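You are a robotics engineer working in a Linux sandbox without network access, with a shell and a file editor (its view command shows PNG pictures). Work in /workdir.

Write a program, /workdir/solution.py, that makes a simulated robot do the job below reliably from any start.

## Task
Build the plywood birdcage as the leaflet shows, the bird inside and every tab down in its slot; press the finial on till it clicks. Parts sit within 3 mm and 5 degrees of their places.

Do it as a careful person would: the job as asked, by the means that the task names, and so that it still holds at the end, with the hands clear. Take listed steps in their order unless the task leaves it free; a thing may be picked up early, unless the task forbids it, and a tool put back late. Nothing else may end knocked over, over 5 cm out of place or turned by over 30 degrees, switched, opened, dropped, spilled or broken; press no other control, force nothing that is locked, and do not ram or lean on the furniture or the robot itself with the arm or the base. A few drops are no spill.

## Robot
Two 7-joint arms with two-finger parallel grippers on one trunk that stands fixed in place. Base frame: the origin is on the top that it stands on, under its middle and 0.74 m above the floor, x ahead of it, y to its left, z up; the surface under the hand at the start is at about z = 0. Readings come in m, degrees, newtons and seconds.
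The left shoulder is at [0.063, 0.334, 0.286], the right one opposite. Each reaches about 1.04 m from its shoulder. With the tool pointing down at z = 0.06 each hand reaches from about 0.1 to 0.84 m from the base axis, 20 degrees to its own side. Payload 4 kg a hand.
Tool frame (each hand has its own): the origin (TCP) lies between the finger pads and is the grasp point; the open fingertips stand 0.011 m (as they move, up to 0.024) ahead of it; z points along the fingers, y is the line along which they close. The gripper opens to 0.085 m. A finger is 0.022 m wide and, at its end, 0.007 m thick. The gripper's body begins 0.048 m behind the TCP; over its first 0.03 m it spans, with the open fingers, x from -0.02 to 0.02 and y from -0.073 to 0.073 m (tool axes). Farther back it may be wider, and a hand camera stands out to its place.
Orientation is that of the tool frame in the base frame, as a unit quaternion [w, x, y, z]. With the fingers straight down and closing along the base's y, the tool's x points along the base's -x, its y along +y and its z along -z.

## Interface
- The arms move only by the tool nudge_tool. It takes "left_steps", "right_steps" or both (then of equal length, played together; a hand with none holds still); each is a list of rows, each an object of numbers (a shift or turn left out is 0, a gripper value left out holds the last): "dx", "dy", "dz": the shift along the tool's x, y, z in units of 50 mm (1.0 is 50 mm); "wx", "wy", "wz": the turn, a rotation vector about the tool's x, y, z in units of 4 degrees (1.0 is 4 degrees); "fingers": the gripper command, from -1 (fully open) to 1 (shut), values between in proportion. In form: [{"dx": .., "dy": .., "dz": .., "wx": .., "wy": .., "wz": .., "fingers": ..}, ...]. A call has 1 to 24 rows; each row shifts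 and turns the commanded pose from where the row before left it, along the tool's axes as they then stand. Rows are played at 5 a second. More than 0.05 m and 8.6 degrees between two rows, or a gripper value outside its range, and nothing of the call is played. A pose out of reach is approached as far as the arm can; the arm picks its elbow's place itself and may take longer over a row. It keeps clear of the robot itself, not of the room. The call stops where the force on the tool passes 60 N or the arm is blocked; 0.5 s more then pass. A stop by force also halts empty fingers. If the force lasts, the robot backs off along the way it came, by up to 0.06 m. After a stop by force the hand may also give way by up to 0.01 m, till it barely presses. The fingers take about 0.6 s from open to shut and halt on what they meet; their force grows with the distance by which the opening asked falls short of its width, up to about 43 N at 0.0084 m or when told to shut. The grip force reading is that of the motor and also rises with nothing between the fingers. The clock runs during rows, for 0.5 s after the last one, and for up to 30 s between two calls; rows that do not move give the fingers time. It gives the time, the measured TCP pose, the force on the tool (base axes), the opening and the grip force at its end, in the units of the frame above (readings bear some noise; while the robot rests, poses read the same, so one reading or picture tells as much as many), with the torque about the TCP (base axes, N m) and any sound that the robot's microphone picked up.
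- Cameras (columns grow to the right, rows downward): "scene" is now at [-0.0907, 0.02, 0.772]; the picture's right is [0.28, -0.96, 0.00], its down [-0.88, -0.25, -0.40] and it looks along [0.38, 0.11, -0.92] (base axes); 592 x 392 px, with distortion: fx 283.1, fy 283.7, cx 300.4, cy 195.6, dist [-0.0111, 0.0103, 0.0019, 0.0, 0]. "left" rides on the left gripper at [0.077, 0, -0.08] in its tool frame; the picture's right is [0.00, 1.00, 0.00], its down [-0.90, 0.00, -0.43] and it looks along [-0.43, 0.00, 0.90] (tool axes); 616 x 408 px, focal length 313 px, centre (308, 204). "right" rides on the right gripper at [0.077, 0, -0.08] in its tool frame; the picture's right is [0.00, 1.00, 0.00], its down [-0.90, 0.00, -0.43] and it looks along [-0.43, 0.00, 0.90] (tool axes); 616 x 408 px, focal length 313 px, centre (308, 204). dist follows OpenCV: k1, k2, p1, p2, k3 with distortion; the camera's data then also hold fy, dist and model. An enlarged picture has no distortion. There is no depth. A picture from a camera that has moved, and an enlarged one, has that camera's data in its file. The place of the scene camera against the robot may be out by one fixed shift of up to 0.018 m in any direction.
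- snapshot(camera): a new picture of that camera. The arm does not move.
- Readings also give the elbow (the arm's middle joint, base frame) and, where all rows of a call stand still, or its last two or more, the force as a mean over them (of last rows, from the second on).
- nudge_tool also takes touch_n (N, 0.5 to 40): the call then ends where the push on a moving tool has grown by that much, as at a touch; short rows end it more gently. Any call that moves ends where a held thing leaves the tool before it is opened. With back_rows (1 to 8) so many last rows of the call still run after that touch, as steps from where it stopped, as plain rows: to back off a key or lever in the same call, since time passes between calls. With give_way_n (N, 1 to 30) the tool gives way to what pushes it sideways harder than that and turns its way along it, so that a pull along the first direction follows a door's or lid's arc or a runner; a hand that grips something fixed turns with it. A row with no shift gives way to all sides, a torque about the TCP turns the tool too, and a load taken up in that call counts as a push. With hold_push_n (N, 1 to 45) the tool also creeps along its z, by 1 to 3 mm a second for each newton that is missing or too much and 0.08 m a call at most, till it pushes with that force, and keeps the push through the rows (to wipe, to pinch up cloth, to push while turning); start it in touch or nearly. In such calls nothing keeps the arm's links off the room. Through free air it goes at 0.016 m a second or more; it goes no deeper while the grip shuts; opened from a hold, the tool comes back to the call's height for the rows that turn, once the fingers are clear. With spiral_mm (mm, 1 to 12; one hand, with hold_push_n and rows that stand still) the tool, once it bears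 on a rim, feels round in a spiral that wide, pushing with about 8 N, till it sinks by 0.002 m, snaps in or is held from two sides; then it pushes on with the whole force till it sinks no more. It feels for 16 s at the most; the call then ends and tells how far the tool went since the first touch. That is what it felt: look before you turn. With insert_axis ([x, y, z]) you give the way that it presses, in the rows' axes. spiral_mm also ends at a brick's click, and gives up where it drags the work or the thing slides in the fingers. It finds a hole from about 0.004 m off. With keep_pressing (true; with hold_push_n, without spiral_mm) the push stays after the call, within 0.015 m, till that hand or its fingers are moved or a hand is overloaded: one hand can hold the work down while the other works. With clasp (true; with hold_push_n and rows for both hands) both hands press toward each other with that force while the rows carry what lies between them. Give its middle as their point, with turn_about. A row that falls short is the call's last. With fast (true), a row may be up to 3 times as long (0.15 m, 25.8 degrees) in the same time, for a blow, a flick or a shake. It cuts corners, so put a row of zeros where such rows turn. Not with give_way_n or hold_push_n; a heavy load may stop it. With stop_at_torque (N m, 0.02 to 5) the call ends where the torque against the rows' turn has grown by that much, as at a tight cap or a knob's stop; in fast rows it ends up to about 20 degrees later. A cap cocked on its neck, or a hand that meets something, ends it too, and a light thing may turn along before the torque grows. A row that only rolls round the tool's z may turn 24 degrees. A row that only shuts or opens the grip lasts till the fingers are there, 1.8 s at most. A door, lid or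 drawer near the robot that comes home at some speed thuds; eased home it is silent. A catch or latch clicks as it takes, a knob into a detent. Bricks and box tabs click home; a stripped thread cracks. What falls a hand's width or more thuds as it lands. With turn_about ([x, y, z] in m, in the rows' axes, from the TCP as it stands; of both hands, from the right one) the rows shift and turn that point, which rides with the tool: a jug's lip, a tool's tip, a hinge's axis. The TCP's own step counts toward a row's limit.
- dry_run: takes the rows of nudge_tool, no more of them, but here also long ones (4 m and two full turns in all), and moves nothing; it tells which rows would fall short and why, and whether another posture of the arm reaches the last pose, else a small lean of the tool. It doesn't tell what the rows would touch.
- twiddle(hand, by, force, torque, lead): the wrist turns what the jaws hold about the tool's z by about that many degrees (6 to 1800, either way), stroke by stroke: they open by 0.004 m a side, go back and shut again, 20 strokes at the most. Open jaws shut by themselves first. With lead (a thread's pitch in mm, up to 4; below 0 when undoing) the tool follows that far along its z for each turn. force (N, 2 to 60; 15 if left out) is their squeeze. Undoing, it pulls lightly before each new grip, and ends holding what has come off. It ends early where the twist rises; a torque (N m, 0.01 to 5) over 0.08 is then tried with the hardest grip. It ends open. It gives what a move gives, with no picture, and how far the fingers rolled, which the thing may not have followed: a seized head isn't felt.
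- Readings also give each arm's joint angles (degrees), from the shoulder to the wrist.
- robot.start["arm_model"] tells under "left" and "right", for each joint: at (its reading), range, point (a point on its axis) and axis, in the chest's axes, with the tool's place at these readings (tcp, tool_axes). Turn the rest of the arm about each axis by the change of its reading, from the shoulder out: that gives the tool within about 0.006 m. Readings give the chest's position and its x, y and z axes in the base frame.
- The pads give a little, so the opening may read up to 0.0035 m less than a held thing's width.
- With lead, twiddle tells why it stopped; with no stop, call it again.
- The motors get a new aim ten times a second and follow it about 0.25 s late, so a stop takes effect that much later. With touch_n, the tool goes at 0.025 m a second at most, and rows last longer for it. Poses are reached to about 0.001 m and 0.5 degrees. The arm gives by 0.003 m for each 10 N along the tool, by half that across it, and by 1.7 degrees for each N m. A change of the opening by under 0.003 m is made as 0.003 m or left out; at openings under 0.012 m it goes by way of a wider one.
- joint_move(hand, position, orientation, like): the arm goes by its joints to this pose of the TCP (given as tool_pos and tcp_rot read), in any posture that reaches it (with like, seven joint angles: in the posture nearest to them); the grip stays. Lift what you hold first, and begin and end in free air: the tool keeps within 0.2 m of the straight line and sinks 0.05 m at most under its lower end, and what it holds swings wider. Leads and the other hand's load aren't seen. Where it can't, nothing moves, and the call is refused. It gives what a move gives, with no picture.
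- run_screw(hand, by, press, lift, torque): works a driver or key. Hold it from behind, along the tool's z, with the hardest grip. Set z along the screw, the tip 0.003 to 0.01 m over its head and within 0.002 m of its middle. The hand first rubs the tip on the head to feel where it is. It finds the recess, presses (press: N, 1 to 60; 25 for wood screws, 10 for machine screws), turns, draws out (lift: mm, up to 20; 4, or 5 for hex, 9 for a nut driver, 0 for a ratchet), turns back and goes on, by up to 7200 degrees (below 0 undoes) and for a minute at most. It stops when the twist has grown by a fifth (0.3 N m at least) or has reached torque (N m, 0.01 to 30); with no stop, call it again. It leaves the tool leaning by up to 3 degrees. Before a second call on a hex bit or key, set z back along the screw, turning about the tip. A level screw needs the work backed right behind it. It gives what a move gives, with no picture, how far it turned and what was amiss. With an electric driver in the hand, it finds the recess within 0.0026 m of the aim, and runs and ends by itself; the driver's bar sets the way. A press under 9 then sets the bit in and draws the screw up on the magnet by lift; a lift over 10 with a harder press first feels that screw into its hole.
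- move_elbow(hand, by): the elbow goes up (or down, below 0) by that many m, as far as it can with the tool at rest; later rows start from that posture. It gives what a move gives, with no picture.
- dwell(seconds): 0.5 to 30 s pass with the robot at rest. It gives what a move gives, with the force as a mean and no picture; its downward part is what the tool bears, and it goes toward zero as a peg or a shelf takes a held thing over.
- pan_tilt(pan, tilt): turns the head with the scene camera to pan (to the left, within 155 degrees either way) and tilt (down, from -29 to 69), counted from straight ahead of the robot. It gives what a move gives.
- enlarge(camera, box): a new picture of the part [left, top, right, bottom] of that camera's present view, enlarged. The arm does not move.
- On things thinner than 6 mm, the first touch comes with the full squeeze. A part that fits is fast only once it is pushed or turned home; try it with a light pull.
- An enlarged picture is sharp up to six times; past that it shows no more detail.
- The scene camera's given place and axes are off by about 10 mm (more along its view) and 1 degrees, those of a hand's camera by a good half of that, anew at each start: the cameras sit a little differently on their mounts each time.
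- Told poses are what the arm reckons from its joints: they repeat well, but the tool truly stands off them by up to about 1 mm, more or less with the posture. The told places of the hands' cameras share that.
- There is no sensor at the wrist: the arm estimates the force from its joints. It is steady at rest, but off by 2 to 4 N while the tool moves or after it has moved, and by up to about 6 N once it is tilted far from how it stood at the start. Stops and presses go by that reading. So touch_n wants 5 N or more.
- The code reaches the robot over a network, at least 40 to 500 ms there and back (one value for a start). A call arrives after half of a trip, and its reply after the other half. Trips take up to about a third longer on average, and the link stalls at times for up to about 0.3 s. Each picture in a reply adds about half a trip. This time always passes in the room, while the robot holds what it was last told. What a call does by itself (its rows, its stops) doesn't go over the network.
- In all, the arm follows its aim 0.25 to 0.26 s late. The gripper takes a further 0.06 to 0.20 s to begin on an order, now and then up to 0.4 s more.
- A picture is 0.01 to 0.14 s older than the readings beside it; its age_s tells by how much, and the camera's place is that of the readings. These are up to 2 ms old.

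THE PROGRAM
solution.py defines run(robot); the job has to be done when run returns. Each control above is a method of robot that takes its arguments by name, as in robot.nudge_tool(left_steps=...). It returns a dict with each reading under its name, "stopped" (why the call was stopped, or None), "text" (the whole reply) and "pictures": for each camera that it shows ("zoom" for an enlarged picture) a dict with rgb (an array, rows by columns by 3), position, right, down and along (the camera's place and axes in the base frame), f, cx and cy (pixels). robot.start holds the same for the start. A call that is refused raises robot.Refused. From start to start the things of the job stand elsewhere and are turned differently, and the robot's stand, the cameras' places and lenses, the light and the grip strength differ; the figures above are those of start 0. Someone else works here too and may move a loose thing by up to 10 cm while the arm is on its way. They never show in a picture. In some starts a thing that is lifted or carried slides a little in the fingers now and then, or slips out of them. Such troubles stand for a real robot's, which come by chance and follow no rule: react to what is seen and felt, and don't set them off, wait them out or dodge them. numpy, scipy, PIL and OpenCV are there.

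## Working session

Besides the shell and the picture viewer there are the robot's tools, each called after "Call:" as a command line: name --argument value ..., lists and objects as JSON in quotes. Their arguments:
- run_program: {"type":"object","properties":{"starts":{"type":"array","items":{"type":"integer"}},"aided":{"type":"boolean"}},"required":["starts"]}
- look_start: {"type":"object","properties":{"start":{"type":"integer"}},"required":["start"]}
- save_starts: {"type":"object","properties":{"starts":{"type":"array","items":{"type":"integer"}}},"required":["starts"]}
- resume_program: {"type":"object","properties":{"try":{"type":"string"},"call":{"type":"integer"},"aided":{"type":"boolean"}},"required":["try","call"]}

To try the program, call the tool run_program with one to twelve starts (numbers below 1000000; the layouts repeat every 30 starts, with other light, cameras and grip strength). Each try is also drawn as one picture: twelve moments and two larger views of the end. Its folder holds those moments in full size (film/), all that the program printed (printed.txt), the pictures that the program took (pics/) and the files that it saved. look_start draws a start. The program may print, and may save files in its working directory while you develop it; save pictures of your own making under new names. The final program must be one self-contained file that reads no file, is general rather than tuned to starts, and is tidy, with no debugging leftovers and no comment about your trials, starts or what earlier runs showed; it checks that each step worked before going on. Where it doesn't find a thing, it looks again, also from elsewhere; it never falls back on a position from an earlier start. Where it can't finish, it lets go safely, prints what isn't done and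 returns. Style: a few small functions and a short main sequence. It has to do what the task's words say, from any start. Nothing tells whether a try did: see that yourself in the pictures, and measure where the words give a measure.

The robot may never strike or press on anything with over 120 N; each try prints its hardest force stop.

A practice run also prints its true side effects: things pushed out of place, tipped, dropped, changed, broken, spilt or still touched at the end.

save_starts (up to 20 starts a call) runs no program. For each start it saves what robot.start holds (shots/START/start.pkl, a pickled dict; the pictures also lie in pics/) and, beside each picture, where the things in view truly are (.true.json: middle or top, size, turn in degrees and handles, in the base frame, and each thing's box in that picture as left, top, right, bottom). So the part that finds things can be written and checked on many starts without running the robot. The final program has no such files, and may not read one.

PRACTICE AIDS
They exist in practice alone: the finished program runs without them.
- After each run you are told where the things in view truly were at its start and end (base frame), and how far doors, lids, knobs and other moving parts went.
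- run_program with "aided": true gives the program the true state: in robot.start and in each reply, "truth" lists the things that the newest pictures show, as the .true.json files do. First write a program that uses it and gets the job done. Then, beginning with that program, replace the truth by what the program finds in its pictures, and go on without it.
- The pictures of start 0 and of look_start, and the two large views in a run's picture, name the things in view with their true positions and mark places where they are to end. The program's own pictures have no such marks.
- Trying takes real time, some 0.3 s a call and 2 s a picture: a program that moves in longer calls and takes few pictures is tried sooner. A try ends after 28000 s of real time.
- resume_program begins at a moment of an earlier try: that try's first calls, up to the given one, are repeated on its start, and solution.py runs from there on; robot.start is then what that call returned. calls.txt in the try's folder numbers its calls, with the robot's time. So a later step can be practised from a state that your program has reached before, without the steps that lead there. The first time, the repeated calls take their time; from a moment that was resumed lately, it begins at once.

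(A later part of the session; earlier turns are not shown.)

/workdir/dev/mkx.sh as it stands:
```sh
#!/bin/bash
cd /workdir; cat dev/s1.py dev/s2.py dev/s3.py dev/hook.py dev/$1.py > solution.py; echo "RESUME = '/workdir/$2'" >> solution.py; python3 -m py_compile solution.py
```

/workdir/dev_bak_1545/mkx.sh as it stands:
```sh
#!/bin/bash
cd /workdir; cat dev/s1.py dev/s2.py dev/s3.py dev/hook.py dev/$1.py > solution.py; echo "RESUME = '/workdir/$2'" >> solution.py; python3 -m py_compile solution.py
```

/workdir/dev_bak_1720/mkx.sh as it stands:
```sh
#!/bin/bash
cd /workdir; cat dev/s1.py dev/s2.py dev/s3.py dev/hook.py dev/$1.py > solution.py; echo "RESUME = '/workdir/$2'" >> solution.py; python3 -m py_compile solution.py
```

```bash
cd /workdir; sed -n 1,447p dev/s1.py
```

```text
"""Builds the plywood birdcage: bird, door, three sides, roof frame, two arches and the finial.

Every part has a small 3-D model.  The cameras find a part by matching the model's edges to a
picture; a hand looks again just before each grip and each insertion, and after letting go.
Poses are 4x4 matrices in the base frame; lengths are in metres unless marked as millimetres.
"""
from contextlib import suppress
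from dataclasses import dataclass, field, replace
from functools import cached_property, lru_cache
from itertools import islice, product

import cv2
import numpy as np
from scipy.interpolate import RegularGridInterpolator
from scipy.ndimage import distance_transform_edt, gaussian_filter1d
from scipy.optimize import least_squares, linprog
from scipy.spatial import cKDTree
from scipy.spatial.transform import Rotation

MM, DEG = 1e-3, np.pi / 180
inv, norm = np.linalg.inv, np.linalg.norm


class Trouble(Exception):
    """A step did not work."""


class FellShort(Trouble):
    """An arm could not follow its way."""


# ---------------------------------------------------------------- poses

def motion(v):
    """The pose for a shift v[:3] and a rotation vector v[3:]; v may be a stack of such."""
    v = np.asarray(v, float)
    T = np.zeros(v.shape[:-1] + (4, 4))
    T[..., :3, :3] = Rotation.from_rotvec(v[..., 3:]).as_matrix()
    T[..., :3, 3], T[..., 3, 3] = v[..., :3], 1
    return T


def amount(T):
    """The shift and rotation vector of a pose."""
    return np.r_[T[:3, 3], Rotation.from_matrix(T[:3, :3]).as_rotvec()]


def shift(x=0.0, y=0.0, z=0.0):
    return motion([x, y, z, 0, 0, 0])


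def turn(x=0.0, y=0.0, z=0.0):
    """A rotation, in degrees."""
    return motion([0, 0, 0, x * DEG, y * DEG, z * DEG])


def spread(x=0.0, y=0.0, z=0.0, rx=0.0, ry=0.0, rz=0.0):
    """Six amounts of motion, given in millimetres and degrees."""
    return np.array([x * MM, y * MM, z * MM, rx * DEG, ry * DEG, rz * DEG])


def apply(T, points):
    return points @ T[:3, :3].T + T[:3, 3]


def unit(v):
    return v / (norm(v, axis=-1, keepdims=True) + 1e-12)


def heading(v):
    return np.arctan2(v[1], v[0]) / DEG


def level(T):
    """The pose on the table under T, with the same heading."""
    return shift(*T[:2, 3]) @ turn(z=heading(T[:, 0]))


DOWN = turn(y=180)      # fingers straight down, closing along y
UPRIGHT = turn(x=90)    # stands a drawing in the xy plane up in the xz plane


# ---------------------------------------------------------------- models of the parts (millimetres)

TABLE, GROUND, DARK, PALE, PLY = (205, 203, 198), (140, 128, 118), (130, 90, 70), (175, 130, 82), (185, 150, 95)
BURNT, HOLE, TEAL, YELLOW, BLACK = (100, 68, 44), (35, 27, 22), (38, 120, 115), (205, 155, 25), (45, 45, 45)


def box(w, h, x=0.0, y=0.0):
    return np.array([(-w, -h), (w, -h), (w, h), (-w, h)]) / 2 + (x, y)


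def arc(a, b, start, end, n, x=0.0, y=0.0):
    t = np.linspace(start, end, n) * DEG
    return np.c_[x + a * np.cos(t), y + b * np.sin(t)]


def disc(r, x=0.0, y=0.0):
    return arc(r, r, 0, 330, 12, x, y)


def mirrored(*pieces):
    """A whole outline from its right half, which is drawn from the bottom up."""
    half = np.vstack(pieces)
    return np.vstack([half, half[::-1] * (-1, 1)])


def fourfold(*loops):
    return [loop @ turn(z=a)[:2, :2].T for a in (0, 90, 180, 270) for loop in loops]


def plate(outline, holes, low, high, colour, rim, inside=None, frame=np.eye(4)):
    """The faces of a cut sheet, each as (loops, colour). Outlines run anticlockwise."""
    def lift(loop, z):
        return apply(frame, np.c_[loop, np.full(len(loop), z)] * MM)
    loops = [np.asarray(outline, float)] + [hole[::-1] for hole in holes]
    faces = [([lift(loop, high) for loop in loops], colour), ([lift(loop[::-1], low) for loop in loops], colour)]
    for k, loop in enumerate(loops):
        a, b = lift(loop, low), lift(loop, high)
        faces += [([np.array([a[i - 1], a[i], b[i], b[i - 1]])], inside if k and inside else rim)
                  for i in range(len(loop))]
    return faces


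def lathe(profile, colour):
    """The faces of a turned part, from (radius, height) pairs that run from the bottom up."""
    rings = [np.c_[arc(r, r, 0, 345, 24), np.full(24, z)] * MM for r, z in profile]
    faces = [([rings[0][::-1]], colour), ([rings[-1]], colour)]
    return faces + [([np.array([a[i - 1], a[i], b[i], b[i - 1]])], colour)
                    for a, b in zip(rings, rings[1:]) for i in range(24)]


class Shape:
    """Faces to draw, and points along their edges to look for in a picture."""

    def __init__(self, faces, spacing=2 * MM):
        self.loops = [loops for loops, _ in faces]
        self.colour = np.array([colour for _, colour in faces], float)
        self.corner = np.array([loops[0][0] for loops in self.loops])
        self.normal = unit(np.array([np.cross(loops[0], np.roll(loops[0], -1, 0)).sum(0) * 1e6
                                     for loops in self.loops]))
        edges = {}
        for face, loops in enumerate(self.loops):
            for loop in loops:
                for a, b in zip(loop, np.roll(loop, -1, 0)):
                    edges.setdefault(frozenset(map(tuple, np.round([a, b], 6))), [a, b]).append(face)
        rows = []
        for a, b, *sides in edges.values():
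            n = int(norm(b - a) / spacing) + 1
            rows += [[*(a + (b - a) * (i + 0.5) / n), *unit(b - a), sides[0], sides[-1]] for i in range(n)]
        rows = np.array(rows)
        self.point, self.along, self.sides = rows[:, :3], rows[:, 3:6], rows[:, 6:].astype(int)
        self.low, self.high = self.point.min(0), self.point.max(0)
        self.tree = cKDTree(self.point)


def base_shape(w, d, h, holes, colour, rim, inside):
    return Shape(plate(box(w, d), holes, 0, h, colour, rim, inside) + plate(box(w - 6, d - 6), [], 1, 4, inside, inside))


def wall_shape(colour, lower_windows):
    outline = mirrored([(20.5, -13), (22, -11.5), (22, 0), (39, 0), (39, 90), (27, 90), (27, 95.8),
                        (25.8, 97), (14.2, 97), (13, 95.8), (13, 90)])
    holes = [np.vstack([[(x - 5, 62), (x + 5, 62)], arc(5, 5, 0, 180, 5, x, 79)]) for x in range(-28, 29, 14)]
    holes += [box(10, 48, x, 32) for x in lower_windows]
    return Shape(plate(outline, holes, -2, 2, colour, BURNT, frame=UPRIGHT))


def arch_shape(colour, under, crown):
    foot = [(35.5, 0), (35.5, -3.8), (36.7, -5), (46.3, -5), (47.5, -3.8), (47.5, 0)]
    outline = mirrored(under, arc(33, 28, 80, 0, 11), foot, arc(50, 48, 0, 82, 14), crown)
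    holes = [disc(2.25, side * x, z) for side in (-1, 1) for x, z in ((19.4, 33.8), (31.7, 24.7), (39.4, 11.9))]
    return Shape(plate(outline, holes, -2, 2, colour, BURNT, frame=UPRIGHT))


@lru_cache
def gripper_shape(gap):
    """A generous outline of the two fingers; it hides whatever lies behind them."""
    g, tip = gap / 2 / MM, fingertip(gap) / MM
    pad = [(g, tip - 38), (g + 7.5, tip - 38), (g + 7.5, tip), (g, tip)]
    link = [(g + 1, -50), (72, -50), (g + 32, tip - 52), (g + 15, tip - 30), (g + 13, tip - 5), (g + 1, tip - 5)]
    frames = [turn(z=a) @ UPRIGHT for a in (90, -90)]
    return Shape([face for frame in frames for outline, half in ((pad, 11.5), (link, 10))
                  for face in plate(outline, [], -half, half, BLACK, BLACK, frame=frame)], spacing=1)


def fingertip(gap):
    """How far the fingertips stand ahead of the TCP at this opening."""
    return -0.0329 + np.sqrt(0.0571 ** 2 - (gap / 2 - 0.0051) ** 2)


BIRD_OUTLINE = [(-1, 34.5), (5, 35), (10, 37.3), (13, 40.5), (14, 44), (14, 47.7), (17, 51.4), (22.7, 53.3), (17, 55.3),
                (14.5, 58.7), (10.5, 60), (6.5, 58.8), (4, 56), (3.2, 53.3), (-3, 53.3), (-9.5, 51.5), (-25, 56),
                (-22, 48), (-14.5, 41.5), (-11, 37.8), (-6, 35.2)]
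FINIAL_PROFILE = [(7, 0), (9, 1.5), (9, 10.8), (3.5, 15.4), (6.5, 19.3), (6.4, 22.2), (1.9, 27.8)]
BASES = ("board", "stand", "plinth")
FLAT = ("roof frame", *BASES)
SHAPES = {
    "plinth": base_shape(116, 116, 18, fourfold(box(45, 4.6, 0, 42)) + [disc(3.5)], DARK, BURNT, HOLE),
    "stand": base_shape(100, 230, 18, [box(46.5, 4.8, 0, y) for y in (-90, -30, 30, 90)], PALE, PALE, BURNT),
    "board": base_shape(130, 285, 14, [box(13.6, 5, x, y) for x in (-41.5, 41.5) for y in (62.5, 122.5)]
                        + [disc(3.5, -25, 7.5)], PALE, PALE, BURNT),
    "door": wall_shape(TEAL, (-28, 28)),
    "side": wall_shape(PLY, range(-28, 29, 14)),
    "roof frame": Shape(plate(box(108, 108), [box(52, 52)] + fourfold(box(15.2, 5, -20, 42), box(15.2, 5, 20, 42),
                                                                      box(4.6, 13, 0, 41.5)), 0, 6, DARK, BURNT, HOLE)),
    "shade in the roof's slots": Shape(plate(box(104, 104), [box(56, 56)], 2.9, 3.1, HOLE, HOLE)),
    "slotted arch": arch_shape(TEAL, [(1, 28)], [(3.5, 47.9), (2.3, 46), (2.3, 38)]),
    "spiked arch": arch_shape(PLY, [(2.3, 38), (2.3, 30), (3.6, 27.8)], [(2, 48), (2, 56), (1, 57)]),
    "bird": Shape(plate(BIRD_OUTLINE, [], -3, 3, YELLOW, BURNT, frame=UPRIGHT)
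                  + lathe([(3, -9), (3, -0.1), (6, 0), (6, 20), (2.9, 26), (2.9, 34)], PLY)),
    "finial": Shape(lathe(FINIAL_PROFILE, YELLOW), 1 * MM),
}


class Thing:
    """A part as the program believes it to be: a shape, and its place on whatever carries it."""

    def __init__(self, name, base=None, local=np.eye(4), shape=None):
        self.name, self.base, self.local, self.shape = name, base, local, shape or SHAPES[name]

    @property
    def pose(self):
        return self.base.pose @ self.local if self.base else self.local

    @pose.setter
    def pose(self, T):
        self.local = inv(self.base.pose) @ T if self.base else T

    def put(self, base, pose):
        self.base = base
        self.pose = pose

    @property
    def root(self):
        return self.base.root if self.base else self

    @property
    def middle(self):
        return apply(self.pose, (self.shape.low + self.shape.high) / 2)

    def extent(self, margin):
        """The corners of a box around it."""
        return apply(self.pose, np.array(list(product(*zip(self.shape.low - margin, self.shape.high + margin)))))

    def at(self, base, local):
        """A stand-in for this thing at another place."""
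        return Thing(self.name, base, local)

    def coincides(self, other):
        return norm((self.pose - other.pose)[:3, 3]) < 6 * MM and self.pose[:3, 0] @ other.pose[:3, 0] > 0.99

    def rides_on(self, other):
        return self is other or (self.base is not None and self.base.rides_on(other))


# ---------------------------------------------------------------- seeing

class Picture:
    """One picture without distortion, and the pose of the camera that took it."""

    def __init__(self, data):
        self.rgb = data["rgb"].astype(np.float32)
        self.grey = np.median(self.rgb, (0, 1))
        self.f, self.centre = data["f"], np.array([data["cx"], data["cy"]])
        self.pose = camera_pose(data)

    def pixels(self, seen):
        """Pixels of points that are given in the camera's frame."""
        return self.centre + self.f * seen[..., :2] / np.maximum(seen[..., 2:], 1e-3)

    def on_plane(self, pixels, z):
        """Where the rays through these pixels meet the level z."""
        rays = np.c_[(pixels - self.centre) / self.f, np.ones(len(pixels))] @ self.pose[:3, :3].T
        return self.pose[:3, 3] + rays * ((z - self.pose[2, 3]) / rays[:, 2:])

    def tint(self, first, second):
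        """By how much one colour channel outweighs another, taking the table as grey."""
        rgb = cv2.GaussianBlur(self.rgb, (0, 0), 0.7) / self.grey + 0.03
        return (rgb[..., first] - rgb[..., second]) / (rgb[..., first] + rgb[..., second])

    @cached_property
    def yellow(self):
        """How much of each pixel something yellow covers, in light or shade: 0 to 1."""
        r, g, b = cv2.split(cv2.GaussianBlur(self.rgb, (0, 0), 0.7) / self.grey)
        chroma, around = g - b - np.abs(r - g), np.ones((5, 5))
        near = cv2.dilate((self.tint(1, 2) - np.abs(self.tint(0, 1)) > 0.16).astype(np.uint8), around)
        return near * np.clip(1.6 * chroma / np.maximum(cv2.dilate(chroma, around), 0.05) - 0.3, 0, 1).astype(np.float32)

    def showing(self, thing):
        """The image in which to look for a thing. The finial is round and shaded all over: only its outline tells."""
        return self.yellow[..., None] * np.float32(YELLOW) if thing.name == "finial" else self.rgb


def camera_pose(data):
    T = shift(*data["position"])
    T[:3, :3] = Rotation.from_matrix(np.c_[data["right"], data["down"], data["along"]]).as_matrix()
    return T


def sample(image, pixels, how=cv2.INTER_LINEAR):
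    """Values of an image at an (m, n, 2) array of pixels."""
    return cv2.remap(image, pixels.astype(np.float32), None, how, borderMode=cv2.BORDER_REPLICATE)


def render(pic, things):
    """Flat colour, inverse depth and face number of each pixel, as the picture should show them.
    Where no base is drawn, a part may lie on anything: its ground is a mean of table, wood and shadow."""
    h, w = pic.rgb.shape[:2]
    near, number = np.zeros((h, w), np.float32), np.zeros((h, w), np.float32)
    colours, firsts = [TABLE if any(thing.name in BASES for thing in things) else GROUND], []
    u, v = (np.arange(w) - pic.centre[0]) / pic.f, (np.arange(h) - pic.centre[1]) / pic.f
    for thing in things:
        shape, T = thing.shape, inv(pic.pose) @ thing.pose
        normal = shape.normal @ T[:3, :3].T
        offset = (normal * apply(T, shape.corner)).sum(1)
        firsts.append(len(colours))
        colours += list(shape.colour * (0.62 + 0.38 * np.clip(shape.normal @ thing.pose[2, :3], -0.3, 1))[:, None])
        for face in np.flatnonzero(offset < -1e-5):
            loops = [pic.pixels(apply(T, loop)).clip(-3e4, 3e4) for loop in shape.loops[face]]
            x0, y0 = np.maximum(loops[0].min(0), 0).astype(int)
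            x1, y1 = np.minimum(loops[0].max(0) + 2, (w, h)).astype(int)
            if x1 > x0 and y1 > y0:
                mask = np.zeros((y1 - y0, x1 - x0), np.uint8)
                cv2.fillPoly(mask, [np.round((loop - (x0, y0)) * 16).astype(np.int32) for loop in loops], 1, shift=4)
                a, b, c = normal[face] / offset[face]
                depths = apply(T, shape.loops[face][0])[:, 2]
                here = np.minimum(a * u[x0:x1] + b * v[y0:y1, None] + c, 1 / max(depths.min(), 1e-3))
                front = (mask > 0) & (here > near[y0:y1, x0:x1])
                near[y0:y1, x0:x1][front] = here[front]
                number[y0:y1, x0:x1][front] = firsts[-1] + face
    return np.array(colours, np.float32)[number.astype(int)], near, number, firsts


def visible_edges(pic, things, wanted, gap=2.0):
    """Edge points of the wanted things that should show: base frame points, directions along the
    edge, and the step in colour between `gap` pixels on one side and on the other."""
    colour, near, number, firsts = render(pic, things)
    if wanted[0].name == "finial":
        colour = (np.searchsorted(firsts, number, "right") == things.index(wanted[0]) + 1)[..., None] * np.float32(YELLOW)
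    colour = cv2.GaussianBlur(colour, (0, 0), gap / 3)
    found = [np.zeros((0, 9))]
    for thing in wanted:
        shape, T = thing.shape, inv(pic.pose) @ thing.pose
        seen, normals = apply(T, shape.point), shape.normal[shape.sides] @ T[:3, :3].T
        facing = ((normals * seen[:, None]).sum(2) < 0).sum(1)
        crease = (normals[:, 0] * normals[:, 1]).sum(1) < 0.7
        at, across = edge_pixels(pic, seen, shape.along @ T[:3, :3].T)
        keep = ((facing == 1) | (facing == 2) & crease) & (seen[:, 2] > 0.02)
        if not keep.any():
            continue
        keep &= (at > 5).all(1) & (at < np.array(pic.rgb.shape[1::-1]) - 6).all(1)
        sides = np.array([-1, 1])[:, None, None] * across
        own = sample(number, at + 1.5 * sides, cv2.INTER_NEAREST)[..., None] == shape.sides + firsts[things.index(thing)]
        free = sample(near, at + 1.5 * sides, cv2.INTER_NEAREST) * (seen[:, 2] - 3 * MM) < 1
        step = np.diff(sample(colour, at + gap * sides), axis=0)[0]
        keep &= (own.any(2) | free).all(0) & (norm(step, axis=1) > 25)
        found.append(np.c_[apply(thing.pose, shape.point), shape.along @ thing.pose[:3, :3].T, step][keep])
    return np.split(np.vstack(found), 3, axis=1)


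def edge_pixels(pic, seen, along):
    """Pixels of edge points given in the camera's frame, and the direction across the edge there."""
    at = pic.pixels(seen)
    tangent = unit(pic.pixels(seen + 1e-4 * along) - at)
    return at, np.c_[-tangent[:, 1], tangent[:, 0]]


def leverage(pic, T, points, across):
    """Pixels that edge points move across their edge for each of the six motions of their frame T (seen from the camera)."""
    seen = apply(T, points)
    pull = np.c_[across, -(across * seen[:, :2]).sum(1) / seen[:, 2]] * pic.f / seen[:, 2:] @ T[:3, :3]
    return np.c_[pull, np.cross(points, pull)]


def scan(pic, things, thing, span, tolerance, frame=None, wanted=None):
    """Tries a grid of motions of the thing, up to `span` in `frame`, and moves it to the one that
    suits the picture best. Returns how well that suits, at most 1."""
    frame = thing.pose if frame is None else frame
    T, gap = inv(pic.pose) @ frame, max(1.5, tolerance * pic.f / (inv(pic.pose) @ thing.pose)[2, 3])
    points, along, step = visible_edges(pic, things, wanted or [t for t in things if t.rides_on(thing)], gap)
    seen = apply(inv(pic.pose), points)
    across = edge_pixels(pic, seen, along @ pic.pose[:3, :3])[1]
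    sweep = np.abs(leverage(pic, T, apply(inv(T), seen), across)) @ span
    telling = np.flatnonzero(sweep > 0.25 * sweep.max(initial=4 * gap))
    if len(telling) < 5:
        return 0.0
    chosen = np.random.default_rng(0).permutation(telling)[:250]
    seen, step, across = seen[chosen], step[chosen], np.c_[across[chosen], 0 * chosen] * gap * seen[chosen, 2:] / pic.f
    probes = apply(inv(T), np.vstack([seen - across, seen + across]))
    pitch = np.repeat([tolerance, tolerance / np.percentile(norm(probes, axis=1), 80)], 3)
    axes = [np.linspace(-s, s, 2 * int(np.ceil(s / p)) + 1) for s, p in zip(span, pitch)]
    grid = np.stack(np.meshgrid(*axes), -1).reshape(-1, 6)
    image, size = cv2.GaussianBlur(pic.showing(thing), (0, 0), gap / 3), norm(step, axis=1)
    probes, scores = np.c_[probes, np.ones(len(probes))].T.astype(np.float32), []
    for part in np.array_split(grid, len(grid) // 2000 + 1):
        moved = ((T @ motion(part))[:, :3].astype(np.float32) @ probes).transpose(0, 2, 1)
        a, b = np.split(sample(image, pic.pixels(moved)), 2, axis=1)
        match = np.einsum("hnc,nc->hn", b - a, (step / size[:, None] ** 2).astype(np.float32))
        scores.append(np.clip(match / 0.6, -0.5, 1) @ np.minimum(size, 80) / np.minimum(size, 80).sum())
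    scores = np.concatenate(scores)
    best = (scores - 0.08 * norm(grid / np.maximum(span, 1e-9), axis=1)).argmax()
    thing.pose = frame @ motion(grid[best]) @ inv(frame) @ thing.pose
    return scores[best]


def find_edges(image, at, across, step, reach):
    """Offsets, along `across`, of the image's edges that match the expected colour steps; NaN for none."""
    s = np.arange(-reach - 3, reach + 3.1, 0.5)
    line = at[:, None] + across[:, None] * s[:, None]
    beside = np.c_[across[:, 1], -across[:, 0]][:, None]
    profile = np.einsum("nsc,nc->ns", sum(sample(image, line + k * beside) for k in (-1.5, 0, 1.5)) / 3, unit(step))
    slope = 2 * gaussian_filter1d(profile, 2.0, axis=1, order=1, mode="nearest")
    peak = (slope[:, 1:-1] >= slope[:, :-2]) & (slope[:, 1:-1] > slope[:, 2:]) & (np.abs(s[1:-1]) <= reach)
    merit = peak * np.minimum(slope[:, 1:-1], 0.3 * norm(step, axis=1)[:, None]) * (1 - 0.4 * (s[1:-1] / reach) ** 2)
    i, rows = merit.argmax(1) + 1, np.arange(len(at))
    a, b, c = slope[rows, i - 1], slope[rows, i], slope[rows, i + 1]
    offset = s[i] + 0.25 * (a - c) / np.minimum(a - 2 * b + c, -1e-6)
    return np.where(merit.max(1) > np.maximum(1.5, 0.035 * norm(step, axis=1)), offset, np.nan)


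def fit(pic, things, thing, slack, reach=2 * MM, frame=None, wanted=None):
    """Moves the thing so that its edges lie on the picture's. `slack` is how far it may be expected
    to move in `frame`, `reach` how far off an edge may be. Returns the share of edges that were found."""
    frame = thing.pose if frame is None else frame
    wanted = wanted or [t for t in things if t.rides_on(thing)]
    held, x = inv(frame) @ thing.pose, np.zeros(6)
    widest = max(3.0, reach * pic.f / (inv(pic.pose) @ thing.pose)[2, 3])
    for k, radius in enumerate(np.geomspace(widest, 2.5, 6)):
        if k % 2 == 0:
            points, along, step = visible_edges(pic, things, wanted)
            if len(points) < 12:
                return 0.0
            back = inv(frame @ motion(x))
            points, along = apply(back, points), along @ back[:3, :3].T
        T = inv(pic.pose) @ frame @ motion(x)
        at, across = edge_pixels(pic, apply(T, points), along @ T[:3, :3].T)
        offset = find_edges(pic.showing(thing), at, across, step, radius)
        good = np.isfinite(offset)
        J, offset, dx = leverage(pic, T, points, across)[good], offset[good], np.zeros(6)
        prior = 1 / np.maximum(slack, 1e-7) ** 2
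        for scale in np.geomspace(radius, max(0.5, radius / 6), 5):
            weight = 1 / (1 + ((offset - J @ dx) / scale) ** 2)
            dx = np.linalg.solve(J.T * weight @ J + np.diag(prior), J.T * weight @ offset - prior * x)
        x = amount(motion(x) @ motion(dx))
        thing.pose = frame @ motion(x) @ held
    return (np.abs(offset - J @ dx) < 1.2).sum() / len(points)
```

```bash
cd /workdir; rm -rf dev_bak_2055; mkdir dev_bak_2055; cp dev/s?.py dev/x7.py dev/hook.py dev_bak_2055/; dev/mkx.sh x7 none; python3 - <<'E'
import ast,builtins,sys
src=''.join(open(f'/workdir/dev/s{k}.py').read() for k in (1,2,3))
t=ast.parse(src)
stored={n.id for n in ast.walk(t) if isinstance(n,ast.Name) and isinstance(n.ctx,ast.Store)}|{n.name for n in ast.walk(t) if isinstance(n,(ast.FunctionDef,ast.ClassDef))}|{a.arg for a in ast.walk(t) if isinstance(a,ast.arg)}|{(a.asname or a.name) for n in ast.walk(t) if isinstance(n,(ast.Import,ast.ImportFrom)) for a in n.names}|{n.name for n in ast.walk(t) if isinstance(n,ast.ExceptHandler)}
loaded={n.id for n in ast.walk(t) if isinstance(n,ast.Name) and isinstance(n.ctx,ast.Load)}|{n.attr for n in ast.walk(t) if isinstance(n,ast.Attribute)}
print('undefined',{n.id for n in ast.walk(t) if isinstance(n,ast.Name) and isinstance(n.ctx,ast.Load)}-stored-set(dir(builtins)))
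print('unused',stored-loaded)
E
grep -n "'truth'\|\"truth\"" dev/*.py | head -5
```

```text
undefined set()
unused {None, 'run', '_', '__init__', '__post_init__'}
dev/ex1.py:2:    L=[t for t in b.last['truth'] if t['name']==name]
dev/ex1.py:22:        st=np.array([t for t in robot.start['truth'] if t['name']=='slotted stand'][0]['centre'])
dev/ex1.py:23:        L=[t for t in b.last['truth'] if t['name']==name and (k==0 or np.linalg.norm(np.array(t['centre'])-st)<0.11)]
dev/ex1.py:46:    print('  END',[(t['name'],t['centre'],t['tilt']) for t in b.last['truth']])
dev/hook.py:27:    _S['clock'] = r.get('clock', _S['clock']); _S['truth'] = r.get('truth', _S['truth'])
```

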